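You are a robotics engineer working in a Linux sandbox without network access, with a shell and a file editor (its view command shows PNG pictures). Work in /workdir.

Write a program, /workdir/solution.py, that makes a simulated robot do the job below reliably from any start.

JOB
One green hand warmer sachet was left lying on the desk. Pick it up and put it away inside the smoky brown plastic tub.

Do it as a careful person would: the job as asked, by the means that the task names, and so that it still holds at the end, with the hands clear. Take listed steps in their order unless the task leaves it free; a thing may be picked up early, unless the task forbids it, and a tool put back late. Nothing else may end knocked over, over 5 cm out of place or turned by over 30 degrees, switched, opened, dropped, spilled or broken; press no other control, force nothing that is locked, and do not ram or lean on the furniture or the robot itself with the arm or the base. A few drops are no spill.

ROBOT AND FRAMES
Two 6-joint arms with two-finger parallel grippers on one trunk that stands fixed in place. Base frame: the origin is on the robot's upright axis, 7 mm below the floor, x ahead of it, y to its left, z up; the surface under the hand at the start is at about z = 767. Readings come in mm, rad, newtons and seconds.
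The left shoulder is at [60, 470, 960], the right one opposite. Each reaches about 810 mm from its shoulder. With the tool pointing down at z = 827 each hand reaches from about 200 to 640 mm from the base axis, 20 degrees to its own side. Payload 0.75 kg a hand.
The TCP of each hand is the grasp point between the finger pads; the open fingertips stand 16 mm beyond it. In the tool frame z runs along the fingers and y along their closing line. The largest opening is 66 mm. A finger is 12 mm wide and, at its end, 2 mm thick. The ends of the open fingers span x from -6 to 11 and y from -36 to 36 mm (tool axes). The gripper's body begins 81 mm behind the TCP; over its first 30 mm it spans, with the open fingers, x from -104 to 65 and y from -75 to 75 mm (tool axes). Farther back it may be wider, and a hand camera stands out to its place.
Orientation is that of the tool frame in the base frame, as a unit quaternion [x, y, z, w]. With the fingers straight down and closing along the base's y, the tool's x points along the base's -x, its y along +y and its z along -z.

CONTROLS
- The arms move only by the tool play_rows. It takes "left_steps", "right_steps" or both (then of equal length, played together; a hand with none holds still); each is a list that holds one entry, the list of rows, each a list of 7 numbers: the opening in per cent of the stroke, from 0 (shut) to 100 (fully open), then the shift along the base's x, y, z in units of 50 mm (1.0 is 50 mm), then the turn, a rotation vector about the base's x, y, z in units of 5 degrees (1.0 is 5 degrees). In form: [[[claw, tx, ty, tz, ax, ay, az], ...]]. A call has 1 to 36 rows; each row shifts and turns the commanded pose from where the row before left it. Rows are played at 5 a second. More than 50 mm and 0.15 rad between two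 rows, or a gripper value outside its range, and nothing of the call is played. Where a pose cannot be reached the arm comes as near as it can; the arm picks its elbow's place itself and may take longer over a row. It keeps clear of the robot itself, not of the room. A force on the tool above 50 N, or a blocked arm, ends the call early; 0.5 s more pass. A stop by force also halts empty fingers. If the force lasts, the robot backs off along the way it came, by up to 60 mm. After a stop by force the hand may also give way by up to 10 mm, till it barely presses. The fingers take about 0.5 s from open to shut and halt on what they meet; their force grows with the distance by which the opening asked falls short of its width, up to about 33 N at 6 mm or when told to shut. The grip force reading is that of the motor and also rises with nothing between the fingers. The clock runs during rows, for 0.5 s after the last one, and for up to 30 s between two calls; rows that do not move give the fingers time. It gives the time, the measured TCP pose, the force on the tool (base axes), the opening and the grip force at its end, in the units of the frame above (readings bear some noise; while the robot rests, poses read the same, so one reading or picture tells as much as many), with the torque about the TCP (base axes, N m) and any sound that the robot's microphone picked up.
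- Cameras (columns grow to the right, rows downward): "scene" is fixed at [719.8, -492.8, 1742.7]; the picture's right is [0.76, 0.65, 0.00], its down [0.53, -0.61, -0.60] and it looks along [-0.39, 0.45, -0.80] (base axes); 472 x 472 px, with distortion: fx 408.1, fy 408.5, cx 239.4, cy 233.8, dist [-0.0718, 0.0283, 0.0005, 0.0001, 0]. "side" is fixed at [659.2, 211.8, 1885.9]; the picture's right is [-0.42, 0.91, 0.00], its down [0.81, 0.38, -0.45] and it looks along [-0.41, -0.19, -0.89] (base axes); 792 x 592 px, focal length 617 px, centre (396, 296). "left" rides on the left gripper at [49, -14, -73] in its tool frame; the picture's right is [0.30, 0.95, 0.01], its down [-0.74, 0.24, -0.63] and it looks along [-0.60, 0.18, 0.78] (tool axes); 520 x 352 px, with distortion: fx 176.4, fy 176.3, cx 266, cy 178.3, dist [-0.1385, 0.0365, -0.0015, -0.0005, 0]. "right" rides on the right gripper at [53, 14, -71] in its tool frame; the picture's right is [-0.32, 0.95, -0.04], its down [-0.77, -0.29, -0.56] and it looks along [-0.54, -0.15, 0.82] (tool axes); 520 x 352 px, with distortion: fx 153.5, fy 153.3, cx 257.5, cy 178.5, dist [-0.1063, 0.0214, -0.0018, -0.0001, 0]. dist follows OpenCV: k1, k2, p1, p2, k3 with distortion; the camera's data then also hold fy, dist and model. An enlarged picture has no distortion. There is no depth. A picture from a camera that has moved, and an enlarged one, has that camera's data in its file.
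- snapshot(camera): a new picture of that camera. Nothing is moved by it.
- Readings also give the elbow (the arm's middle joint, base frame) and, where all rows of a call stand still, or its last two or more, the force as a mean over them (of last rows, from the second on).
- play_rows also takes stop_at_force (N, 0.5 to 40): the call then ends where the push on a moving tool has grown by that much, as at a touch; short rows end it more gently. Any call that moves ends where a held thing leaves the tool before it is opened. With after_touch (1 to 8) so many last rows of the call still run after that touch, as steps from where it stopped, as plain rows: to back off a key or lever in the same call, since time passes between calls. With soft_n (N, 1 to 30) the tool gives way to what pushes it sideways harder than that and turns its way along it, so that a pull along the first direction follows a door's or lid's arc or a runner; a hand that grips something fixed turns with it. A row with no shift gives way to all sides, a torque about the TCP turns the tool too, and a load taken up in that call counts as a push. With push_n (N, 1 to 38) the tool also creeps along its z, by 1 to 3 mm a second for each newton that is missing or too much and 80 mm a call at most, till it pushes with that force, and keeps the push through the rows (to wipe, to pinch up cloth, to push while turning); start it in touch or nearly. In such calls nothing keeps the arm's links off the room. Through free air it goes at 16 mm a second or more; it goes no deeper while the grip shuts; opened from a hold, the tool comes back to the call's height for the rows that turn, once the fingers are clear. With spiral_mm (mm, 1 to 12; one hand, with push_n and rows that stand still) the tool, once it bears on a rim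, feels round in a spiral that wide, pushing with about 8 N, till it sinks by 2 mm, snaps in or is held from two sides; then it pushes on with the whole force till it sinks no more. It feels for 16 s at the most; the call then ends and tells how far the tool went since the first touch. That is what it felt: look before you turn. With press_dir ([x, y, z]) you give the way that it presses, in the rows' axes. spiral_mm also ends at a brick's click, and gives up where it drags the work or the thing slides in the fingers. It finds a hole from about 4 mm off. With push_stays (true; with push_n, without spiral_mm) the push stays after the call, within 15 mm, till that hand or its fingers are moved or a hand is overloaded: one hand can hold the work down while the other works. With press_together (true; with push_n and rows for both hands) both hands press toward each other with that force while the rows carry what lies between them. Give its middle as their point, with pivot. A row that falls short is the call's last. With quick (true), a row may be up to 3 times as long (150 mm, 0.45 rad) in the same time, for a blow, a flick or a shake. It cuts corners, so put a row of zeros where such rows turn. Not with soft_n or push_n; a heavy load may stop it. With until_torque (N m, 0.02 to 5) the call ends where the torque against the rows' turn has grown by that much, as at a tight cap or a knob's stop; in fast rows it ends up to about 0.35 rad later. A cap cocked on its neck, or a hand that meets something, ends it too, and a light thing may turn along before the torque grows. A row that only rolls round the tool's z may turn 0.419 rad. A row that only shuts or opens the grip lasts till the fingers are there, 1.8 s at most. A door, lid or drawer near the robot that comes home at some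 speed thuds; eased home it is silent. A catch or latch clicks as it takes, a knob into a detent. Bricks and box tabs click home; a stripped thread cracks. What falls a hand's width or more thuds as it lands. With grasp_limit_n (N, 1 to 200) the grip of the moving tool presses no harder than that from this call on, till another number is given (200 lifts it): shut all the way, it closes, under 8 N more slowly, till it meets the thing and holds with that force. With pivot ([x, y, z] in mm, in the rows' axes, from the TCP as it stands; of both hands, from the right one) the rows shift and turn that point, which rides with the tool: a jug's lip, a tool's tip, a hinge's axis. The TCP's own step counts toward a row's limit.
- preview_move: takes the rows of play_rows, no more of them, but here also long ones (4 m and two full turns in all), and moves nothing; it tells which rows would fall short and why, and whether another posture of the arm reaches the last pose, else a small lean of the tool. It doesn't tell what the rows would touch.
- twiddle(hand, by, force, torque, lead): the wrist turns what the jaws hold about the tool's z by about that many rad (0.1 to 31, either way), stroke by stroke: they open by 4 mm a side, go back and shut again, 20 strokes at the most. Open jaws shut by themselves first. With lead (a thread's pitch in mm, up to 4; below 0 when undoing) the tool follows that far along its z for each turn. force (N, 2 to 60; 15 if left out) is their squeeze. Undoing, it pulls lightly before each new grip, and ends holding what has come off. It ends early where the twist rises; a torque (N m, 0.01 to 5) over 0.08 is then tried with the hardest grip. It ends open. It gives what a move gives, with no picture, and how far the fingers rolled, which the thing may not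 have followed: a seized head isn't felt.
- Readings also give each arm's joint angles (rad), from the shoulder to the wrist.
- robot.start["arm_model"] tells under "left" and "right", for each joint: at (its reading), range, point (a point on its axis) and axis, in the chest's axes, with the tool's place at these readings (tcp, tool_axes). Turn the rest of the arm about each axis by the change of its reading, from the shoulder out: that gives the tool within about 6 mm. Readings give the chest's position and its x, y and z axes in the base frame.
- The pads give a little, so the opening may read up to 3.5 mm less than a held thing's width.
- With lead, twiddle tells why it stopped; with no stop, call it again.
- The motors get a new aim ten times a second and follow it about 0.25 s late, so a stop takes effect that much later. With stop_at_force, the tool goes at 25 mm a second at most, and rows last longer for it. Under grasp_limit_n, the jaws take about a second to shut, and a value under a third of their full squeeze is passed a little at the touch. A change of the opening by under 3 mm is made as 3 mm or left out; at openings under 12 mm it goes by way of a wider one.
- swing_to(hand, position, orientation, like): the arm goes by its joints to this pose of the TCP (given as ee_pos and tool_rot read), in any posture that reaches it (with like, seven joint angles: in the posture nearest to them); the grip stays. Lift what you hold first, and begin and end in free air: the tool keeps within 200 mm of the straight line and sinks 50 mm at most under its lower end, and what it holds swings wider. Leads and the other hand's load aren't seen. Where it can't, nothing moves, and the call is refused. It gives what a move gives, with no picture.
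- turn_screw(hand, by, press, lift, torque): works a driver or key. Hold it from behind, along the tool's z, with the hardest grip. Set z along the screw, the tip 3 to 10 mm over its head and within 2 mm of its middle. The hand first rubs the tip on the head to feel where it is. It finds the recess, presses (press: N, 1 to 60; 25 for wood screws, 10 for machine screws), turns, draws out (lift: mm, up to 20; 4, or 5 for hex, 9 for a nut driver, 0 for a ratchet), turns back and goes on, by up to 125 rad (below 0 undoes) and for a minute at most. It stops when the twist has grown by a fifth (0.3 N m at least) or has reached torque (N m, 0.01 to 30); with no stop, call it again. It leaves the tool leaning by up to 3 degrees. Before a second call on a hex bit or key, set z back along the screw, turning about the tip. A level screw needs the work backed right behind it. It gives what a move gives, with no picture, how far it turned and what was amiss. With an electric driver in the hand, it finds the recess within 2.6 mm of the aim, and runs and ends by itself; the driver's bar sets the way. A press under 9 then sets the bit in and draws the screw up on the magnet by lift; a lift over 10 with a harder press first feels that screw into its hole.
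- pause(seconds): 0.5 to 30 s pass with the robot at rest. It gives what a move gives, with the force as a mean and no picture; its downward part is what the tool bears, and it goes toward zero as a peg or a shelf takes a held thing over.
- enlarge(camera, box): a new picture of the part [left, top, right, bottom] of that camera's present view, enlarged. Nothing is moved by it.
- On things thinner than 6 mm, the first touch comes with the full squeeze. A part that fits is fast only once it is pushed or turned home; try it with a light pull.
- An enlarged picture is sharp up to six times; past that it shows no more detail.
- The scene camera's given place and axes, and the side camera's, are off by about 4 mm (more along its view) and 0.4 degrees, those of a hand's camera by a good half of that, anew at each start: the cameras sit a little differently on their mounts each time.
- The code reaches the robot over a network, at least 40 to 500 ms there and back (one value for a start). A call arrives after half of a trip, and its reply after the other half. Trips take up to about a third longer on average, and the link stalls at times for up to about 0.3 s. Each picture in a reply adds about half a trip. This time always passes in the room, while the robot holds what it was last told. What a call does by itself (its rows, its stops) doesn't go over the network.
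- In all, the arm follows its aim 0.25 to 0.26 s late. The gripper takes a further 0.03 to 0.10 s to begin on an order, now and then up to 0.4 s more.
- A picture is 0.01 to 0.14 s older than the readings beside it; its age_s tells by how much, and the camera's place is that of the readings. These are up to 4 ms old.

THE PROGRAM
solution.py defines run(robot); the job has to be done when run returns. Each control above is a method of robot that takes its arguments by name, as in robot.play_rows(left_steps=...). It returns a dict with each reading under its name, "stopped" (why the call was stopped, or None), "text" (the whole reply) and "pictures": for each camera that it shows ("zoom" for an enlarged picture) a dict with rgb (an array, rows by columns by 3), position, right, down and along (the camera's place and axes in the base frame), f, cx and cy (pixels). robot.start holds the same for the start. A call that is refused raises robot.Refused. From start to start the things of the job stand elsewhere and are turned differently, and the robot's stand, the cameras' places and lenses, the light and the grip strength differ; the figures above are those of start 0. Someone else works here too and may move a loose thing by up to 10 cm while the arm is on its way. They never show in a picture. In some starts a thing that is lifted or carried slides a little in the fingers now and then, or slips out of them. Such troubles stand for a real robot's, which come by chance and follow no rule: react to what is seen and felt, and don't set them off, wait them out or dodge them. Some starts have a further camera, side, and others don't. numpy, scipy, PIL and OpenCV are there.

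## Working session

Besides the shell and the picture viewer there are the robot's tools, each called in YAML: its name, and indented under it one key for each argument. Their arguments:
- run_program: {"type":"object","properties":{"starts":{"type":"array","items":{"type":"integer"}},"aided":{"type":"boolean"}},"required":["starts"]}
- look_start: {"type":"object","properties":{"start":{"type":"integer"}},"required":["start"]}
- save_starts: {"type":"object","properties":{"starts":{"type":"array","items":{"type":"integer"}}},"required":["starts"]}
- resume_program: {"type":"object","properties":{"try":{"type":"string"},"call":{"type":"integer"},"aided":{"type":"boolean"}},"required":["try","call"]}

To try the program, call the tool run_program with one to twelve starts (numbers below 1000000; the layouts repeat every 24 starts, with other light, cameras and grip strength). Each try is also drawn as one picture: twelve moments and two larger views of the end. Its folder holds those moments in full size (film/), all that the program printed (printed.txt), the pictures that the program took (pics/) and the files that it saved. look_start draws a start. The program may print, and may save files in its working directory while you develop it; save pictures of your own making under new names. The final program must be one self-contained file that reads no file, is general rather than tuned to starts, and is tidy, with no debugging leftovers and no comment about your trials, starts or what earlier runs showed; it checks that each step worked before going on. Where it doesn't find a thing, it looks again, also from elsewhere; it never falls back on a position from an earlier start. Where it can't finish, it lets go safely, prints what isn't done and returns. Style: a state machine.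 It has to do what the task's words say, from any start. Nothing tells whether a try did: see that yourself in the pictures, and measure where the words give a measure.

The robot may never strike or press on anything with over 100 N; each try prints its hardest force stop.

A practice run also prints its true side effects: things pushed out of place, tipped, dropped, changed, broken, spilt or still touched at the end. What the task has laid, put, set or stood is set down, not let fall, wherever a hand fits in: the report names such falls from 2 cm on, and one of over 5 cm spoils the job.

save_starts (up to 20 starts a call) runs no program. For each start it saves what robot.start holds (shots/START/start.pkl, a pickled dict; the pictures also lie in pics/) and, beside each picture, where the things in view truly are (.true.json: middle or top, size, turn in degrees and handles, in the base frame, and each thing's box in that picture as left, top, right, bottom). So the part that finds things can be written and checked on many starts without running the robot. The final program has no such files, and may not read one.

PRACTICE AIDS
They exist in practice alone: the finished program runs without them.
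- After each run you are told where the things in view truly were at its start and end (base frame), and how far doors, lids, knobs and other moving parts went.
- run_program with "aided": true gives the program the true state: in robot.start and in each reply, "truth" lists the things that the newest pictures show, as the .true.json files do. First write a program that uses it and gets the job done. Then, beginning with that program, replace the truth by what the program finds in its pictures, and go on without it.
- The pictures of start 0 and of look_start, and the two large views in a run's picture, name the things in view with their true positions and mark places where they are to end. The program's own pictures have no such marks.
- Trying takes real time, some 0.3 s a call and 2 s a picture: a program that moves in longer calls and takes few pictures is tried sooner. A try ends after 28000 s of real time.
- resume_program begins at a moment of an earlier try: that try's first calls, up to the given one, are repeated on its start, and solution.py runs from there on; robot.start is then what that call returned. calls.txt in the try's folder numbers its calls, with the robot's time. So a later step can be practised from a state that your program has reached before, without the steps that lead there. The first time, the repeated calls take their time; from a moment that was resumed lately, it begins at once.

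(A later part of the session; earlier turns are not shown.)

```bash
cd /workdir && ls . dev src runs && wc -l src/*.py && cat src/a_head.py src/b_vision.py
```

```text
.:
__pycache__
dev
pics
runs
shots
solution.py
src
start0

dev:
build.sh
caltub.py
col.py
consist.py
data.py
evalv.py
exp1.py
exp2.py
exp2b.py
exp3.py
exp4.py
exp5.py
lib0.py
m.png
m1.png
m2.png
m3.png
m4.png
mont.py
mr.py
plan0.py
plan1.py
plan2.py
planall.py
res.py
showfit.py
spy.py
sq
src_old
wrap.py

runs:
003_start0
004_start0
004_start16
004_start19
004_start21
004_start5
004_start8
005_start0
006_start0
007_start0
007_start1
007_start11
007_start19
007_start2
007_start21
007_start3
007_start9
008_start0
008_start12
008_start2
008_start29
008_start5
009_start0
009_start1
009_start10
009_start11
009_start2
009_start3
009_start4
009_start5
009_start6
009_start7
009_start8
009_start9
010_start0
010_start1
010_start21
010_start22
011_start0
011_start1
011_start10
011_start11
011_start2
011_start3
011_start4
011_start5
011_start6
011_start7
011_start8
011_start9
012_start0
012_start1
012_start14
012_start20
012_start21
012_start22
012_start7
012_start9
013_start21
014_start100
014_start101
014_start102
014_start104
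014_start105
014_start106
014_start107
014_start108
014_start110
014_start116
014_start98
014_start99

src:
a_head.py
b_vision.py
c_arm.py
d_plan.py
e_job.py
   82 src/a_head.py
  225 src/b_vision.py
  147 src/c_arm.py
  100 src/d_plan.py
  306 src/e_job.py
  860 total
"""Put the green hand warmer sachet into the smoky brown tub.

The sachet is wider than the gripper but soft, so a fold of it is pinched up. It is
carried hanging, and lowered onto the tub's floor before the fingers open.
Lengths are in mm, in the base frame unless said otherwise.
"""
from collections import Counter, namedtuple
from enum import Enum

import cv2
import numpy as np
from scipy.spatial.transform import Rotation as Rot

UP = np.array([0.0, 0.0, 1.0])
DESK_GUESS = 760.0                  # a desk's usual height; replaced by touch
SACHET_SIZE = (118.0, 82.0)
SACHET_THICKNESS = 4.0              # as pressed by the fingertips
TUB_HEIGHT = 122.0
TUB_RIM = (116.0, 77.0, 26.0)       # half length, half width, corner radius
TUB_MOUTH = (110.0, 72.0, 22.0)
TUB_FOOT = (93.0, 56.0, 20.0)
TUB_HANDLES = (127.0, 42.0, 4.0)


# ---------------------------------------------------------------- geometry

class Pose(namedtuple("Pose", "p R")):
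    """A frame, given by its origin and its rotation."""

    def to_base(self, points):
        return self.R.apply(points) + self.p

    def to_local(self, points):
        return self.R.inv().apply(np.asarray(points) - self.p)

    def shifted(self, step):
        return Pose(self.p + step, self.R)

    def at_height(self, z):
        return Pose(np.r_[self.p[:2], z], self.R)

    def turned(self, turn, pivot):
        return Pose(pivot + turn.apply(self.p - pivot), turn * self.R)


def unit(v):
    return np.asarray(v, float) / max(np.linalg.norm(v), 1e-9)


def level(v):
    return np.asarray(v, float) * [1, 1, 0]


def about_z(angle):
    return Rot.from_rotvec(np.multiply.outer(angle, UP))


def heading(v):
    return np.arctan2(v[1], v[0])


def grid(*axes):
    return np.stack(np.meshgrid(*axes, indexing="ij"), -1).reshape(-1, len(axes)).astype(float)


def rounded_outline(half_length, half_width, radius):
    a = np.radians(np.add.outer([0, 90, 180, 270], np.linspace(0.1, 89.9, 7))).ravel()
    ring = np.c_[np.cos(a), np.sin(a)]
    return np.sign(ring) * [half_length - radius, half_width - radius] + radius * ring


def rounded_distance(x, y, half_length, half_width, radius):
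    """Signed distance from a rounded rectangle, negative inside."""
    qx, qy = abs(x) - half_length + radius, abs(y) - half_width + radius
    outside = np.hypot(np.maximum(qx, 0), np.maximum(qy, 0))
    return outside + np.minimum(np.maximum(qx, qy), 0) - radius


def hull(points):
    """Convex hull of 2-D points, counter-clockwise."""
    return cv2.convexHull(np.ascontiguousarray(points, np.float32))[:, 0]


# ------------------------------------------------------------------ vision

SLIDES = grid(range(-98, 99, 7), range(-98, 99, 7), [0], [0], [0], [0])
Sighting = namedtuple("Sighting", "pose score")


class View:
    """A picture with its camera model and maps of colour ratios."""

    def __init__(self, picture):
        self.eye = np.array(picture["position"], float)
        self.axes = np.array([picture["right"], picture["down"], picture["along"]], float)
        self.focal = np.array([picture["f"], picture.get("fy", picture["f"])], float)
        self.centre = np.array([picture["cx"], picture["cy"]], float)
        self.dist = np.array(picture.get("dist", np.zeros(5)), float)
        smooth = cv2.GaussianBlur(np.asarray(picture["rgb"], np.float32), (0, 0), 0.9)
        red, green, blue = np.moveaxis(np.log(smooth + 6), 2, 0)
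        self.size = np.array(green.shape[::-1])
        bright = green >= np.median(green)
        self.light, self.green, self.brown = (
            m - np.median(m[bright]) for m in (green, green - red, red - blue))

    def turn(self, turn, pivot):
        self.eye, self.axes = pivot + turn.apply(self.eye - pivot), turn.apply(self.axes)

    def pixels(self, points):
        """Pixels of points (..., 3); NaN where a point is out of sight."""
        local = (points - self.eye) @ self.axes.T
        depth = np.maximum(local[..., 2], 1e-3)
        x, y = local[..., 0] / depth, local[..., 1] / depth
        k1, k2, p1, p2, k3 = self.dist
        r2 = x * x + y * y
        gain = 1 + r2 * (k1 + r2 * (k2 + r2 * k3))
        uv = np.stack([x * gain + 2 * p1 * x * y + p2 * (r2 + 2 * x * x),
                       y * gain + 2 * p2 * x * y + p1 * (r2 + 2 * y * y)], -1)
        uv = uv * self.focal + self.centre
        uv[(r2 > 8) | ((uv < 0) | (uv > self.size - 1)).any(-1)] = np.nan
        return uv

    def on_plane(self, pixels, height):
        """Where the rays through the pixels meet a level plane."""
        matrix = np.array([[self.focal[0], 0, self.centre[0]],
                           [0, self.focal[1], self.centre[1]], [0, 0, 1]])
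        flat = cv2.undistortPointsIter(np.asarray(pixels, float).reshape(-1, 1, 2), matrix,
                                       self.dist, None, None, (cv2.TERM_CRITERIA_COUNT, 30, 0))
        rays = np.c_[flat[:, 0], np.ones(len(flat))] @ self.axes
        return self.eye + rays * ((height - self.eye[2]) / np.minimum(rays[:, 2:], -0.05))

    def sample(self, image, points):
        """Values of a map at points (n, m, 3); NaN where out of sight."""
        uv = np.nan_to_num(self.pixels(points), nan=-9).astype(np.float32)
        return cv2.remap(image, uv, None, cv2.INTER_LINEAR, borderValue=(np.nan,) * 4)


class Patch:
    """A green region of a view, laid onto a level plane."""

    def __init__(self, view, pixels, height):
        self.view, self.pixels = view, pixels
        self.outline = hull(view.on_plane(pixels, height)[:, :2])
        m = cv2.moments(self.outline)
        area = max(m["m00"], 1e-6)
        self.centre = np.array([m["m10"] / area, m["m01"] / area, height])
        self.share = area / np.prod(SACHET_SIZE)
        self.span = 2 * cv2.minEnclosingCircle(self.outline)[1]
        self.cut = bool(((pixels < 2) | (pixels > view.size - 3)).any())

    def extent(self, direction):
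        """How far the patch reaches from its centre along a direction."""
        return ((self.outline - self.centre[:2]) @ direction[:2]).max()

    def depths(self, points):
        """How far inside each side of the outline the points lie."""
        sides = np.roll(self.outline, -1, 0) - self.outline
        normals = np.c_[sides[:, 1], -sides[:, 0]] / np.linalg.norm(sides, axis=1, keepdims=True)
        return (self.outline * normals).sum(1) - np.asarray(points)[..., :2] @ normals.T

    def edge(self, direction):
        """How far a ray from the centre runs before it leaves the patch."""
        gaps = self.depths(self.centre)
        rates = gaps - self.depths(self.centre + direction)
        return (gaps[rates > 0] / rates[rates > 0]).min()

    def strays_from(self, other):
        """How far this patch sticks out of another; hidden parts do not count."""
        return -other.depths(self.outline).min()


def green_mask(view):
    mask = (view.green > 0.10) & (view.green + view.brown > -0.02) & (view.light > -1.1)
    mask = cv2.morphologyEx(mask.astype(np.uint8), cv2.MORPH_OPEN, np.ones((3, 3)))
    return cv2.morphologyEx(mask, cv2.MORPH_CLOSE, np.ones((5, 5)))


def green_patches(view, height):
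    """The green regions of a view; pieces that fit into one sachet are joined."""
    mask = green_mask(view)
    contours, _ = cv2.findContours(mask, cv2.RETR_EXTERNAL, cv2.CHAIN_APPROX_NONE)
    patches = []
    for contour in sorted(contours, key=cv2.contourArea, reverse=True)[:12]:
        inside = (cv2.fillPoly(np.zeros_like(mask), [contour], 1) & mask) > 0
        if cv2.contourArea(contour) < 25 or np.percentile(view.green[inside], 75) < 0.14:
            continue
        for i, patch in enumerate(patches):
            joined = Patch(view, np.vstack([patch.pixels, contour[:, 0]]), height)
            if joined.span < 1.15 * np.hypot(*SACHET_SIZE) and joined.share < 1.25:
                patches[i] = joined
                break
        else:
            patches.append(Patch(view, contour[:, 0], height))
    return patches


def likeliest_sachet(views, height, expected):
    """The patch most like the sachet. Near the expected place a crumpled one will do."""
    def rating(patch):
        near = expected is not None and np.linalg.norm(level(patch.centre - expected)) < 170
        return min(patch.share, 1 / patch.share) + 0.35 * near

    patches = [patch for view in views for patch in green_patches(view, height)
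               if patch.span < 200 and 150 < patch.centre[0] < 900 and abs(patch.centre[1]) < 1100]
    return max((patch for patch in patches if rating(patch) > 0.5), key=rating, default=None)


def bare_share(patch, spot):
    """How much of the ground round a spot looks like the desk beside the patch."""
    view = patch.view
    ring = about_z(np.linspace(0, 2 * np.pi, 24, endpoint=False)).apply([1, 0, 0])
    beside = view.sample(view.brown, (patch.centre + 80 * ring)[None])
    around = spot + np.multiply.outer([20, 40, 60], ring)
    if np.isnan(beside).all():
        return 0.0
    like_desk = abs(view.sample(view.brown, around) - np.nanmedian(beside)) < 0.05
    return np.mean(like_desk | (view.sample(view.green, around) > 0.10))


def spaced_along(corners, height, count):
    """Evenly spaced points on a level counter-clockwise loop, and their outward normals."""
    corners = np.vstack([corners, corners[:1]])
    arc = np.r_[0, np.cumsum(np.linalg.norm(np.diff(corners, axis=0), axis=1))]
    at = np.linspace(0, arc[-1], count, endpoint=False)
    points = np.c_[np.interp(at, arc, corners[:, 0]), np.interp(at, arc, corners[:, 1]),
                   np.full(count, height)]
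    normals = np.cross(np.roll(points, -1, 0) - np.roll(points, 1, 0), UP)
    return points, normals / np.linalg.norm(normals, axis=1, keepdims=True)


def wall_edges(tub, eye):
    """Where the tub's walls end as seen from eye, with normals away from them (tub frame).

    These are the tub's outline and the border of its paler floor.
    """
    eye, rim_height, foot = tub.to_local(eye), TUB_HEIGHT - 2, rounded_outline(*TUB_FOOT)
    foot_at_rim = eye[:2] + (foot - eye[:2]) * (1 - rim_height / eye[2])
    outline, outward = spaced_along(hull(np.vstack([rounded_outline(*TUB_RIM), foot_at_rim])),
                                    rim_height, 90)
    on_handle = rounded_distance(*outline.T[:2], *TUB_HANDLES) < 0
    outline[on_handle, 0] = np.sign(outline[on_handle, 0]) * TUB_HANDLES[0]
    floor, to_wall = spaced_along(foot, 2, 50)
    inside = ((floor - eye) * to_wall).sum(1) > 0
    return np.vstack([outline, floor[inside]]), np.vstack([outward, -1.5 * to_wall[inside]])


def tub_scores(view, tub, changes, pivot, gap):
    """For each change of pose, how much of the walls' edges is browner and darker on the wall.

    A change is a shift and a rotation vector about the pivot.
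    """
    points, normals = wall_edges(tub, view.eye)
    turns = Rot.from_rotvec(changes[:, 3:]).as_matrix().transpose(0, 2, 1)
    origins = pivot + changes[:, None, :3]
    maps = np.dstack([view.brown, view.light, view.green])
    wall, beside = (view.sample(maps, (tub.to_base(points + side * normals) - pivot) @ turns + origins)
                    for side in (-gap, gap))
    browner = np.clip((wall[..., 0] - beside[..., 0]) / 0.10, -0.5, 1)
    darker = np.clip((beside[..., 1] - wall[..., 1]) / 0.20, 0, 1)
    usable = ((beside[..., 1] > -0.9) & (wall[..., 1] > -1.2)
              & (np.maximum(wall[..., 2], beside[..., 2]) < 0.18))
    return np.where(usable, browner * (0.4 + 0.6 * darker), 0).mean(1)


def fit_tub(view, tub, pivot, spread, caution=0.0):
    """Refine the tub's pose by a narrowing random search."""
    rng = np.random.default_rng(0)
    mean, cov = np.zeros(6), 1.5 * np.eye(6)
    for gap in np.geomspace(10, 3, 12):
        trials = rng.multivariate_normal(mean, cov, 1200)
        scores = tub_scores(view, tub, trials * spread, pivot, gap)
        best = np.argsort(caution * (trials ** 2).sum(1) - scores)[:60]
        mean, cov = trials[best].mean(0), 1.5 * np.cov(trials[best].T) + 1e-3 * np.eye(6)
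    shift, turn = np.split(mean * spread, 2)
    return Sighting(tub.turned(Rot.from_rotvec(turn), pivot).shifted(shift), scores[best].mean())


def search_tub(view, desk):
    """The upright tub that best explains a view."""
    xs, ys = np.arange(150, 950, 6), np.arange(-900, 900, 6)
    cells = grid(xs, ys, [desk + 0.7 * TUB_HEIGHT]).reshape(len(xs), len(ys), 3)
    not_pink = view.green + view.brown > 0
    brown = np.nan_to_num(view.sample(np.clip(view.brown, 0, 0.4) * not_pink, cells))
    blobs = cv2.GaussianBlur(brown, (0, 0), 7) - 0.7 * cv2.GaussianBlur(brown, (0, 0), 25)
    found = []
    for _ in range(3):
        spot = cells.reshape(-1, 3)[blobs.argmax()]
        blobs[np.linalg.norm(cells - spot, axis=2) < 130] = -1
        for yaw in np.radians(np.arange(0, 180, 6)):
            tub = Pose(level(spot) + desk * UP, about_z(yaw))
            scores = tub_scores(view, tub, SLIDES, tub.p, 7)
            found.append(Sighting(tub.shifted(SLIDES[scores.argmax(), :3]), scores.max()))
    found.sort(key=lambda sighting: -sighting.score)
    return max((fit_tub(view, tub, tub.p, [6, 6, 0, 0, 0, 0.06]) for tub, _ in found[:3]),
               key=lambda sighting: sighting.score)


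def tub_has_moved(views_and_tubs):
    """Whether the views fit the tub better somewhere else than where each saw it before."""
    scores = np.mean([tub_scores(view, tub, SLIDES, tub.p, 6) for view, tub in views_and_tubs], 0)
    stayed = np.linalg.norm(SLIDES, axis=1) < 12
    return scores[~stayed].max() > scores[stayed].max() + 0.03


def lies_in(tub, patch):
    x, y, _ = tub.to_local(patch.centre)
    return rounded_distance(x, y, *TUB_FOOT) < 8
```

```bash
cd /workdir && cat src/c_arm.py src/d_plan.py
```

```text
# -------------------------------------------------------------------- arms

DOWN = Rot.from_quat([0, 1, 0, 0])
TIP = np.array([2.5, 0.0, 16.0])        # middle of the fingertips, from the TCP
WRIST = np.array([-2.5, 0.0, -216.0])   # from the fingertips
LINK = 303.0                            # upper arm and forearm alike
REACH = 596.0                           # shoulder to wrist, short of a straight elbow
SAG = 35.0                              # the wrist hangs up to this far under its aim
STROKE = 66.0


def tool_turn(yaw, lean):
    """Fingers down, turned by yaw about the vertical, then leaned by a level rotation vector."""
    return Rot.from_rotvec(lean) * about_z(yaw) * DOWN


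def steps_along(path):
    """The TCP's shifts and turns from pose to pose, and a last step at rest."""
    steps = []
    for a, b in zip(path, path[1:]):
        shift, turn = b.to_base(-TIP) - a.to_base(-TIP), (b.R * a.R.inv()).as_rotvec()
        parts = int(max(np.linalg.norm(shift) / 40, np.linalg.norm(turn) / 0.13)) + 1
        steps += [np.r_[shift, turn] / parts] * parts
    return steps + [np.zeros(6)]


class Arm:
    """One arm. Its poses are those of the fingertips, with the tool's axes."""

    def __init__(self, robot, side):
        self.robot, self.side, self.reading = robot, side, robot.start
        self.opening = STROKE
        self.skew = Rot.identity()      # the hand's true axes in the axes that are read
        self.shoulder = np.add(robot.start["chest position"],
                               robot.start["arm_model"][side]["point"][1])
        picture = robot.start["pictures"][side]
        self.camera = self.pose.to_local(picture["position"])
        self.gaze = self.pose.R.inv().apply(picture["along"])

    @property
    def pose(self):
        turn = Rot.from_quat(self.reading[self.side + "_tool_rot"])
        return Pose(self.reading[self.side + "_ee_pos"] + turn.apply(TIP), turn * self.skew)

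    @property
    def width(self):
        return self.reading[self.side + "_width"]

    def look(self):
        view, hand = View(self.robot.snapshot(camera=self.side)["pictures"][self.side]), self.pose
        view.turn(hand.R * self.skew * hand.R.inv(), hand.p)
        return view

    def true_up(self, thing, view):
        """Correct hand and view by an upright thing that seems to lean; give its true pose."""
        hand, error = self.pose, Rot.from_rotvec(np.cross(thing.R.apply(UP), UP))
        self.skew = self.skew * hand.R.inv() * error * hand.R
        view.turn(error, hand.p)
        return thing.turned(error, hand.p)

    def body(self, opening):
        """Points on the outside of fingers, rail, wrist and both camera housings."""
        y = opening / 2
        edges = [([-8, y + 2, 0], [-32, y + 27, -71], 5), ([8, y + 2, 0], [31, y + 27, -71], 5),
                 ([-27, 75, -96], [26, 75, -96], 3), ([-27, 75, -118], [26, 75, -118], 3),
                 ([-29, 56, -96], [-37, 0, -96], 4), ([28, 56, -96], [34, 0, -96], 4),
                 ([-98, 26, -114], [-57, 26, -134], 4), ([-107, 26, -134], [-98, 0, -114], 2),
                 ([26, 30, -120], [26, 30, -216], 4), ([-35, 30, -120], [-30, 30, -216], 4)]
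        half = np.vstack([np.linspace(*edge) for edge in edges])
        housing = np.array([[7, 8, 0], [14, 8, -12], [-5, 8, -8]])
        return np.vstack([half, half * [1, -1, 1],
                          self.camera + housing, self.camera + housing * [1, -1, 1]])

    def outward(self, point):
        return unit(level(point - self.shoulder))

    def reaches(self, tips, turn, reach=REACH):
        """Whether the wrist is within reach and bent enough to stay steerable."""
        wrist = np.atleast_2d(tips) + turn.apply(WRIST) + SAG * UP - self.shoulder
        far, flat = np.linalg.norm(wrist, axis=1), np.linalg.norm(wrist[:, :2], axis=1)
        forearm = np.arctan2(wrist[:, 2], flat) - np.arccos(np.minimum(far / (2 * LINK), 1))
        fingers = turn.apply(UP)
        bend = forearm - np.arctan2(fingers[2], wrist[:, :2] @ fingers[:2] / flat)
        return (far <= reach) & (flat > 170) & (bend > 0.3)

    def within_reach(self, pose):
        """The pose, leaned outward about the fingertips as far as the arm's length needs."""
        step = Rot.from_rotvec(0.005 * np.cross(self.outward(pose.p), UP))
        for _ in range(240):
            if np.linalg.norm(pose.to_base(WRIST) + SAG * UP - self.shoulder) <= REACH:
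                break
            pose = Pose(pose.p, step * pose.R)
        return pose

    def coordinates(self, pose):
        """Position, yaw and lean; the yaw is kept within half a turn of the arm's own."""
        fingers = pose.R.apply(UP)
        lean = unit(np.cross(-UP, fingers)) * np.arccos(np.clip(-fingers[2], -1, 1))
        yaw = heading((Rot.from_rotvec(-lean) * pose.R).apply([-1, 0, 0]))
        own = heading(self.outward(pose.p))
        return np.r_[pose.p, own + (yaw - own + np.pi) % (2 * np.pi) - np.pi, lean]

    def roll(self, pose):
        return self.coordinates(pose)[3] - heading(self.outward(pose.p))

    def play(self, steps, **options):
        """Play steps (shift in mm, turn in rad); False if the robot stopped them."""
        scale = [50] * 3 + [np.radians(5)] * 3
        rows = [[100 * self.opening / STROKE, *map(float, step / scale)] for step in steps]
        for first in range(0, len(rows), 36):
            options[self.side + "_steps"] = [rows[first:first + 36]]
            self.reading = self.robot.play_rows(**options)
            if self.reading["stopped"]:
                return False
        return True

    def grip(self, opening, rows=3, **options):
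        self.opening = opening
        return self.play(np.zeros((rows, 6)), **options)

    def move(self, *waypoints, pace=25.0, tolerance=14.0):
        """Go through the waypoints at pace mm a row; False if the hand did not get there.

        The soft joints leave the hand short, so what remains of the path is played again.
        """
        path, marks = [], [self.coordinates(pose) for pose in (self.pose, *waypoints)]
        for a, b in zip(marks, marks[1:]):
            count = max(np.linalg.norm(b[:3] - a[:3]) / pace, np.linalg.norm(b[3:] - a[3:]) / 0.11)
            for c in np.linspace(a, b, int(count) + 2)[1:]:
                path.append(self.within_reach(Pose(c[:3], tool_turn(c[3], c[4:]))))
        for _ in range(4):
            if not self.play(steps_along([self.pose] + path)):
                return False
            gaps = [np.linalg.norm(pose.p - self.pose.p) for pose in path]
            if gaps[-1] <= tolerance:
                break
            path = path[min(np.argmin(gaps) + 1, len(path) - 1):]
        return gaps[-1] <= tolerance + 10

    def stand_by(self, bearing=0, distance=220):
        """Hold the hand high, that far from the shoulder and so many degrees toward the middle."""
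        yaw = -np.sign(self.shoulder[1]) * np.radians(bearing)
        rest = Pose(self.shoulder + about_z(yaw).apply([distance, 0, 170]), tool_turn(yaw, [0, 0, 0]))
        self.skew = Rot.identity()
        if np.linalg.norm(self.pose.p - rest.p) > 50:
            self.move(self.pose.shifted(40 * UP), rest, pace=30, tolerance=45)


# ---------------------------------------------------------------- planning

PINCH_OPENING = 60.0
HEM = 12.0                  # how far inside the sachet's end the outer finger comes down
RELEASE_OPENING = 40.0
SET_DOWN_HEIGHT = 33.0      # of the fingertips, when the hanging end rests on the ground
ROLLS = np.arange(-160, 161, 10)

Grasp = namedtuple("Grasp", "pose end")     # end: from the sachet's middle to the pinched end
Plan = namedtuple("Plan", "choice cost")
NO_PLAN = Plan(None, np.inf)


def grasp_on(patch, turn, end):
    """The pinch with both fingers on the sachet, near one of its ends."""
    offset = max(patch.edge(end) - HEM - PINCH_OPENING / 2, 0.0)
    return Grasp(Pose(patch.centre + offset * end, turn), end)


def tub_clearance(tub, points):
    """The least distance of points from the tub, taken as a solid."""
    x, y, z = tub.to_local(points).T
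    aside = np.minimum(rounded_distance(x, y, *TUB_RIM), rounded_distance(x, y, *TUB_HANDLES))
    aside += 20 * np.clip(0.85 - z / TUB_HEIGHT, 0, 1)
    return np.maximum(aside, z - TUB_HEIGHT).min()


def plan_grasp(arm, patch, tub, place, missed_ends):
    """The best reachable pinch: along the sachet, over bare desk and clear of the tub."""
    body, best = arm.body(PINCH_OPENING), NO_PLAN
    for roll in np.radians(ROLLS):
        yaw = heading(arm.outward(patch.centre)) + roll
        across, closing = about_z(yaw).apply([[1, 0, 0], [0, 1, 0]])
        for end in (closing, -closing):
            spot = grasp_on(patch, DOWN, end).pose.p
            cost = (0.35 * (patch.extent(across) + patch.extent(-across))
                    - 0.4 * min(patch.edge(end) + patch.extent(-end), SACHET_SIZE[0])
                    - 40 * bare_share(patch, spot + PINCH_OPENING / 2 * end)
                    + 5 * abs(roll - arm.roll(place))
                    + sum(12 * max(end @ missed, 0) ** 8 for missed in missed_ends))
            for tilt in range(-50, 51, 5):
                pose = Pose(spot, tool_turn(yaw, np.radians(tilt) * closing))
                points = pose.to_base(body)
                room = min(tub_clearance(tub, points), points[body[:, 2] < -60, 2].min() - spot[2])
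                total = cost + 0.012 * tilt ** 2 + 2 * max(30 - room, 0)
                if total < best.cost and room > 3 and arm.reaches(spot, pose.R, REACH - 10)[0]:
                    best = Plan(Grasp(pose, end), total)
    return best


def lowest_heights(spots, points, margins):
    """How low the fingertips may sink at each spot with each margin to the tub (tub frame)."""
    x, y = spots[:, :1] + points[:, 0], spots[:, 1:] + points[:, 1]
    from_mouth = rounded_distance(x, y, *TUB_MOUTH)
    from_rim = rounded_distance(x, y, TUB_HANDLES[0], *TUB_RIM[1:])
    for margin in margins:
        ground = np.clip(((from_mouth + margin) / 19 + 1) * TUB_HEIGHT, 3, TUB_HEIGHT + margin)
        ground[from_rim > 2 * margin] = 2 * margin
        yield np.maximum((ground - points[:, 2]).max(1), SET_DOWN_HEIGHT)


def plan_place(arm, tub, like=None, leeway=0):
    """The reachable hand pose that takes the sachet to the tub's floor with most room to spare.

    With like, the hand is turned by no more than leeway degrees from that pose.
    """
    if like is None:
        own = heading(arm.outward(tub.p))
        roll, out, aside = np.radians(grid(ROLLS, range(0, 57, 4), (-10, 0, 10))).T
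        turns = tool_turn(own + roll, about_z(own).apply(np.c_[aside, -out, 0 * out]))
        squint = np.arccos(-turns.apply(arm.gaze)[:, 2].clip(-1, 1))
        efforts = (12 * np.hypot(out, aside) + 1.5 * abs(roll - arm.roll(arm.pose))
                   + 35 * np.maximum(squint - 0.7, 0))
    else:
        nudges = np.radians(grid(*[np.linspace(-leeway, leeway, 5)] * 3))
        turns = Rot.from_rotvec(nudges * [1, 1, 0.5]) * like.R
        efforts = 12 * np.linalg.norm(nudges, axis=1)
    body, sachet = arm.body(RELEASE_OPENING), grid((-48, 48), (-30, 30), [0])
    floor = grid(range(-66, 67, 6), range(-30, 31, 6), [SET_DOWN_HEIGHT])
    best = NO_PLAN
    for i in np.argsort(efforts):
        if efforts[i] > best.cost:
            break
        spots = floor[arm.reaches(tub.to_base(floor), turns[i], REACH + 6), :2]
        if len(spots) == 0:
            continue
        turn = tub.R.inv() * turns[i]
        heights = np.array([*lowest_heights(spots, turn.apply(body), (7, 13, 22))])
        corners = spots[:, None] + turn.apply(sachet)[:, :2]
        overlap = rounded_distance(*corners.T, *TUB_FOOT).clip(0).max(0)
        tips = tub.to_base(np.c_[spots, heights[0]])
        costs = ([0.6, 0.5, 0.25] @ (heights - SET_DOWN_HEIGHT) + 0.3 * overlap
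                 + 0.05 * np.linalg.norm(spots * [1, 2], axis=1) + efforts[i])
        costs[~arm.reaches(tips, turns[i], REACH - 15)] += 2
        costs[~arm.reaches(tips, turns[i])] = np.inf
        if costs.min() < best.cost:
            best = Plan(Pose(tips[costs.argmin()], turns[i]), costs.min())
    return best
```

```bash
cd /workdir && cat src/e_job.py; cat dev/wrap.py dev/build.sh dev/sq
```

```text
# ----------------------------------------------------------- state machine

State = Enum("State", "SURVEY LOOK_AROUND CHOOSE_ARM APPROACH ALIGN TOUCH PINCH LIFT "
                      "CARRY AIM ENTER LOWER RELEASE VERIFY BACK_OFF GIVE_UP DONE")
PATIENCE = {State.SURVEY: 14, State.LOOK_AROUND: 6, State.APPROACH: 16, State.TOUCH: 14,
            State.PINCH: 8, State.CARRY: 10, State.VERIFY: 4}
PRESS = {"push_n": 7, "press_dir": [0, 0, -1]}
HOLD_FORCE = 6
TUB_SEEN = 0.25             # least score of a sighting
ROUGH = (9, 9, 4, 0.06, 0.06, 0.12)     # doubt of the tub's pose from the hand: shift and turn
FINE = (4, 4, 3, 0.025, 0.025, 0.03)
CAUTION = 0.003
HIGHEST_RELEASE = 100.0
TRAVEL_HEIGHT = 210.0       # of the fingertips over the desk: the hanging sachet clears the rim


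class Job:
    """What is known so far, and one method for each state that returns the next state."""

    def __init__(self, robot):
        self.robot = robot
        self.arms = [Arm(robot, side) for side in ("right", "left")]
        self.cameras = [name for name in ("scene", "side") if name in robot.start["pictures"]]
        self.visits = Counter()
        self.desk = DESK_GUESS
        self.sachet = self.expected = self.tub = self.grasp = self.place = None
        self.sightings = {}     # of the tub, by fixed camera
        self.missed_ends = []
        self.trouble = "it could not be taken hold of"

    def run(self):
        state = State.SURVEY
        while state is not State.DONE:
            self.visits[state] += 1
            if self.visits[state] > PATIENCE.get(state, 50):
                state = State.GIVE_UP
            try:
                state = getattr(self, state.name.lower())()
            except self.robot.Refused as refusal:
                self.trouble = f"the robot refused a call ({refusal})"
                state = State.GIVE_UP if state is State.BACK_OFF else State.BACK_OFF

    # What the states share

    def fail(self, trouble, then=State.BACK_OFF):
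        self.trouble = trouble
        return then

    def look(self, camera):
        return View(self.robot.snapshot(camera=camera)["pictures"][camera])

    def fixed_views(self):
        return {camera: self.look(camera) for camera in self.cameras}

    def find_sachet(self, *views):
        return likeliest_sachet(views, self.desk + SACHET_THICKNESS, self.expected)

    def find_tub(self, views):
        """Search the views, given by camera, for the tub; False if none shows it."""
        found = {camera: search_tub(view, self.desk) for camera, view in views.items()}
        best = max(found.values(), key=lambda sighting: sighting.score)
        self.sightings = {camera: tub for camera, (tub, score) in found.items()
                          if camera in self.cameras and score >= TUB_SEEN
                          and np.linalg.norm(tub.p - best.pose.p) < 40}
        if best.score >= TUB_SEEN:
            self.tub = best.pose
        return best.score >= TUB_SEEN

    def tub_moved(self, *hand_views):
        seen = [(self.look(camera), tub) for camera, tub in self.sightings.items()]
        seen += [(view, self.tub) for view in hand_views]
        return bool(seen) and tub_has_moved(seen)

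    def sight_tub(self, view, spread):
        """Fit the tub in the hand's view and true up the hand by it; False if it is not there."""
        tub, score = fit_tub(view, self.tub, self.arm.pose.p, spread, CAUTION)
        if score >= TUB_SEEN:
            self.tub = self.arm.true_up(tub, view)
        return score >= TUB_SEEN

    def holding(self):
        return self.arm.opening == 0 and self.arm.width > 0.3

    def rise(self, height=TRAVEL_HEIGHT):
        """Go straight up, until the readings show the fingertips that high over the desk."""
        target = self.arm.pose.at_height(self.desk + height)
        return self.arm.pose.p[2] > target.p[2] - 14 or any(
            self.arm.move(target, pace=16) for _ in range(3))

    def bring(self, then, *waypoints, pace=10):
        """Move the held sachet; give the state that follows."""
        if self.arm.move(*waypoints, pace=pace) and self.holding():
            return then
        return self.fail("the way into the tub is blocked" if self.holding()
                         else "the sachet slipped out of the fingers")

    # The states

    def survey(self):
        """Find the sachet and the tub, with the hands' cameras where the fixed ones do not."""
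        views = self.fixed_views()
        self.sachet, tub_found = self.find_sachet(*views.values()), self.find_tub(views)
        if not (self.sachet and tub_found):
            views = {arm.side: arm.look() for arm in self.arms}
            self.sachet = self.sachet or self.find_sachet(*views.values())
            tub_found = tub_found or self.find_tub(views)
        if not (self.sachet and tub_found):
            return self.fail(f"the {'sachet' if tub_found else 'tub'} was not found",
                             State.LOOK_AROUND)
        self.expected = self.sachet.centre
        return State.CHOOSE_ARM

    def look_around(self):
        """Take the hands elsewhere, which uncovers the desk and gives their cameras new views."""
        bearing, distance = ((0, 220), (35, 420), (-10, 420))[(self.visits[State.LOOK_AROUND] - 1) % 3]
        for arm in self.arms:
            arm.stand_by(bearing, distance)
        return State.SURVEY

    def choose_arm(self):
        """Give the job to the arm that does it best, and draw the other one back."""
        put_away, best = lies_in(self.tub, self.sachet), NO_PLAN
        for arm in self.arms:
            place, cost = plan_place(arm, self.tub)
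            if place and not put_away:
                cost += plan_grasp(arm, self.sachet, self.tub, place, self.missed_ends).cost
            if cost < best.cost:
                best = Plan((arm, place), cost)
        if best is NO_PLAN:
            return self.fail("neither arm can get at both sachet and tub", State.LOOK_AROUND)
        self.arm, self.place = best.choice
        for arm in self.arms:
            if arm is not self.arm:
                arm.stand_by()
        return State.VERIFY if put_away else State.APPROACH

    def approach(self):
        """Bring the hand's camera over the sachet."""
        arm = self.arm
        self.grasp = plan_grasp(arm, self.sachet, self.tub, self.place, self.missed_ends).choice
        if self.grasp is None:
            return self.fail("the sachet lies out of reach")
        near = Pose(self.grasp.pose.to_base([-21, 0, -80]), self.grasp.pose.R)
        arm.opening = PINCH_OPENING
        if not (self.rise(TUB_HEIGHT + 50)
                and arm.move(near.at_height(self.desk + TRAVEL_HEIGHT), near, tolerance=20)):
            return self.fail("the way to the sachet is blocked")
        return State.ALIGN

    def align(self):
        """Bring the fingertips to just over the sachet, looking again after each move."""
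        arm = self.arm
        for _ in range(3):
            patch, before = self.find_sachet(arm.look()), self.sachet
            if patch is None or self.tub_moved():
                return self.fail("the sachet or the tub did not stay in place")
            self.sachet, self.expected = patch, patch.centre
            if patch.strays_from(before) > 35:
                return State.APPROACH
            self.grasp = grasp_on(patch, self.grasp.pose.R, self.grasp.end)
            target = self.grasp.pose.shifted(20 * UP)
            error = arm.pose.p - target.p
            if abs(error @ self.grasp.end) < 5 and np.linalg.norm(error) < 14:
                break
            if not arm.move(target.shifted(28 * UP), target, pace=10):
                return self.fail("the way to the sachet is blocked")
        return State.TOUCH

    def touch(self):
        """Sink until the fingertips bear, and see that both stand on the sachet."""
        arm = self.arm
        for attempt in range(6):
            height = arm.pose.p[2]
            arm.grip(PINCH_OPENING, 5, **PRESS)
            if arm.pose.p[2] < self.desk - 30:
                return self.fail("nothing was felt under the sachet")
            if attempt and height - arm.pose.p[2] < 1.2:
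                break
        if arm.pose.p[2] > self.desk + 30:
            return self.fail("the hand bears on something beside the sachet")
        self.desk = arm.pose.p[2] - SACHET_THICKNESS
        patch = self.find_sachet(arm.look())
        tips = arm.pose.to_base(np.outer([-0.5, 0.5], [0, PINCH_OPENING, 0]))
        if patch and (patch.depths(tips).min() > 2
                      or np.linalg.norm(patch.centre - arm.pose.p) < 15):
            return State.PINCH
        self.rise(70)
        return State.ALIGN

    def pinch(self):
        """Gather a fold firmly, then hold it lightly: a hard grip squeezes it out."""
        arm = self.arm
        arm.grip(12, 2, grasp_limit_n=200, **PRESS)
        for _ in range(3):
            width = arm.width
            arm.grip(0, 3, grasp_limit_n=HOLD_FORCE, **PRESS)
            if arm.width < 5 or width - arm.width < 0.5:
                break
        return State.LIFT

    def lift(self):
        """Lift until the sachet clears the rim, and make sure that it has come along."""
        if self.holding() and self.rise() and self.holding():
            return State.CARRY
        self.missed_ends.append(self.grasp.end)
        return self.fail("the sachet did not stay in the fingers")

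    def carry(self):
        """See where the tub stands now and take the sachet over it."""
        arm = self.arm
        if self.visits[State.CARRY] > 1 or self.tub_moved():
            self.find_tub({arm.side: arm.look(), **self.fixed_views()})
            self.place = plan_place(arm, self.tub).choice
        if self.place is None:
            return self.fail("the tub stands out of reach")
        self.tub = self.tub.at_height(self.desk)
        return self.bring(State.AIM, self.place.at_height(self.desk + TRAVEL_HEIGHT), pace=18)

    def aim(self):
        """Measure the tub from the hand, and bring the fingertips down to the rim."""
        view = self.arm.look()
        if not self.sight_tub(view, ROUGH):
            return self.fail("the tub was not seen under the hand")
        self.place = plan_place(self.arm, self.tub, self.place, 8).choice
        if self.place is None or self.tub_moved(view):
            return self.fail("the tub did not stay in place")
        rim = self.place.at_height(max(self.desk + TUB_HEIGHT + 10, self.place.p[2]))
        return self.bring(State.ENTER, rim.shifted(55 * UP), rim, pace=12)

    def enter(self):
        """Measure the tub again from close by, and go half way down."""
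        view = self.arm.look()
        self.sight_tub(view, FINE)
        self.place = plan_place(self.arm, self.tub, self.place, 3).choice or self.place
        if self.tub_moved(view):
            return self.fail("the tub did not stay in place")
        if self.place.p[2] > self.desk + HIGHEST_RELEASE:
            return self.fail("the tub's floor is out of reach")
        half = (self.arm.pose.p[2] - self.place.p[2]) / 2 * UP
        return self.bring(State.LOWER, self.place.shifted(1.6 * half), self.place.shifted(half))

    def lower(self):
        """Sink until the sachet rests on the tub's floor."""
        if self.tub_moved():
            return self.fail("the tub did not stay in place")
        arrived = self.arm.move(self.place, pace=8, tolerance=5)
        return State.RELEASE if arrived else self.fail("the hand did not get down into the tub")

    def release(self):
        """Open by degrees, so that the sachet unfolds where it rests, and draw the hand out."""
        for opening in (12, 20, 28, RELEASE_OPENING):
            self.arm.grip(opening, 1, grasp_limit_n=200)
        self.expected = self.tub.p
        return State.VERIFY if self.rise() else self.fail("the hand did not get out of the tub")

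    def verify(self):
        """Look into the tub from above, then take the hand away."""
        arm = self.arm
        arm.move(self.place.at_height(self.desk + TRAVEL_HEIGHT + 20))
        view = arm.look()
        patch = self.find_sachet(view)
        tub, score = fit_tub(view, self.tub, arm.pose.p, ROUGH, CAUTION)
        arm.stand_by()
        if not (score >= TUB_SEEN and patch and lies_in(tub, patch)):
            return self.fail("the sachet was not seen in the tub", State.SURVEY)
        print("Done: the sachet lies in the tub.")
        return State.DONE

    def back_off(self):
        """Get clear of everything; go on with the sachet in the hand, or look for it anew."""
        arm = self.arm
        if not self.holding():
            if arm.opening == 0:
                self.expected = arm.pose.p
            arm.grip(RELEASE_OPENING, 2, grasp_limit_n=200)
        if not self.rise():
            return self.fail("the hand is stuck", State.GIVE_UP)
        arm.skew = Rot.identity()
        if self.holding():
            return State.CARRY
        arm.stand_by()
        return State.SURVEY

    def give_up(self):
        """Lay a held sachet back where it was, take the hand away and say what is not done."""
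        print(f"Not done: the sachet is not known to be in the tub; {self.trouble}.")
        arm = self.arm
        try:
            if self.holding() and self.rise():
                back = self.grasp.pose.at_height(self.desk + SET_DOWN_HEIGHT)
                while tub_clearance(self.tub, back.to_base(arm.body(RELEASE_OPENING))) < 15:
                    back = back.shifted(5 * unit(level(back.p - self.tub.p)))
                arm.move(back.at_height(self.desk + TRAVEL_HEIGHT), back, pace=14)
            arm.grip(RELEASE_OPENING, 4, grasp_limit_n=200)
            if self.rise():
                arm.stand_by()
        except self.robot.Refused as refusal:
            print(f"The hand could not be taken away: {refusal}")
        return State.DONE


def run(robot):
    Job(robot).run()


# ======== development wrapper (logging only; not part of the final program)
import pickle,time
LOG=open('log.txt','w')
np.set_printoptions(precision=1,suppress=True,linewidth=200)
def log(*a): print(*a,file=LOG,flush=True)
class Spy:
    def __init__(s,r):
        s.r=r;s.start=dict(r.start);s.Refused=r.Refused;s.T={};s.n=0;s.note(r.start)
        if NOSIDE: s.start['pictures']={k:v for k,v in r.start['pictures'].items() if k!='side'}
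    def note(s,r):
        for t in r.get('truth') or []: s.T[t['name']]=t
    def __getattr__(s,n):
        def f(**k):
            r=getattr(s.r,n)(**k);s.note(r);s.n+=1
            for a in('right','left'):
              if n=='play_rows' and a+'_steps' in k:
                log('   ',s.n,a[0],r['time_s'],np.array(k[a+'_steps'][0])[:,1:4].sum(0)*50,'->',r[a+'_ee_pos'],'F',r[a+'_force'],'w',r[a+'_width'],r[a+'_gripper_force'],(r['stopped'] or '')[:90],*(['S',s.T.get('hand warmer sachet',{}).get('centre'),'T',s.T.get('smoky brown tub',{}).get('centre')] if s.T else []))
            return r
        return f
REC=[];PATH=[]
def _wrap(name):
    f=getattr(Job,name)
    def g(self):
        log(name.upper());PATH.append(name[:3] if name!='look_around' else 'LOOK');t=self.trouble;self.trouble=None
        try: r=f(self)
        finally:
            if self.trouble: log('  FAIL',self.trouble);PATH.append('!')
            else: self.trouble=t
        if name in('carry','aim','enter') and self.place is not None: log('  place',self.tub.to_local(self.place.p),np.degrees(self.arm.coordinates(self.place)[3:]),'desk %.0f tubz %.0f'%(self.desk,self.tub.p[2]))
        if name=='choose_arm': PATH.append(self.arm.side[0].upper())
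        if name=='lower': log('  AT',self.tub.to_local(self.arm.pose.p),'over desk %.0f'%(self.arm.pose.p[2]-self.desk));PATH.append('%.0f'%(self.arm.pose.p[2]-self.desk))
        if name in('approach','align') and self.grasp: log('  grasp',self.grasp.pose.p,np.degrees(self.arm.coordinates(self.grasp.pose)[3:]),self.grasp.end,'err',self.arm.pose.p-self.grasp.pose.p)
        if EXTRA and name in('lower',): self.arm.look()
        c=self.robot.T.get('hand warmer sachet',{}).get('corners')
        if c and name in('enter','lower'): log('  tail',self.arm.pose.p[2]-np.array(c)[:,2],'lowest',np.array(c)[:,2].min()-self.desk)
        return r
    if name!='give_up': setattr(Job,name,g)
for _s in State:
    if _s is not State.DONE: _wrap(_s.name.lower())
_fs,_st,_ft,_mv=Job.find_sachet,Job.sight_tub,search_tub,tub_has_moved
def fs(self,*v):
    p=_fs(self,*v)
    log('  sachet',self.robot.n,*([p.centre,'share %.2f'%p.share,'stray %.0f'%p.strays_from(self.sachet) if self.sachet else '','tips',p.depths(self.arm.pose.to_base([[0,-30,0],[0,30,0]])).min(1)] if p else [None]));return p
def st(self,view,*a,**k):
    t0=self.tub;s0=self.arm.pose.R;REC.append((self.robot.n,tuple(self.arm.pose),tuple(t0),view.eye,view.axes,a))
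    sc=_st(self,view,*a,**k)
    log('  SIGHT',self.robot.n,sc,'%.2f'%tub_scores(view,self.tub,np.zeros((1,6)),self.tub.p,3)[0],self.tub.p-t0.p,'yaw',np.degrees((self.tub.R*t0.R.inv()).as_rotvec())[2].round(1),'skew',np.degrees((self.arm.pose.R*s0.inv()).as_rotvec()),'abs',self.tub.p);return sc
def search_tub(v,d):
    r=_ft(v,d);log('  tub',r.pose.p,'%.0f'%np.degrees(heading(r.pose.R.apply([1,0,0]))),'%.2f'%r.score);return r
def tub_has_moved(x):
    r=_mv(x);st=np.linalg.norm(SLIDES,axis=1)<12;S=[tub_scores(v,t,SLIDES,t.p,6) for v,t in x]
    log('  moved',r,*['%.2f/%.2f%s'%(s[st].max(),s[~st].max(),SLIDES[s.argmax(),:2].astype(int)) for s in S]);return r
Job.find_sachet,Job.sight_tub=fs,st
def run(robot):
    try: Job(Spy(robot)).run()
    finally: pickle.dump(REC,open('rec.pkl','wb'));log('PATH',*PATH);print(*PATH)
#!/bin/bash
# usage: build.sh final | build.sh NOSIDE EXTRA
cd /workdir
if [ "$1" = final ]; then cat src/[a-e]_*.py > solution.py; else (cat src/[a-e]_*.py; echo "NOSIDE=$1;EXTRA=$2"; cat dev/wrap.py $3) > solution.py; fi
python -m py_compile solution.py && wc -l solution.py
#!/bin/bash
sed 's/\.0\b//g; s/, / /g; s/  */ /g; s/right //; s/\[ /[/g' | cut -c1-${1:-170}
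```

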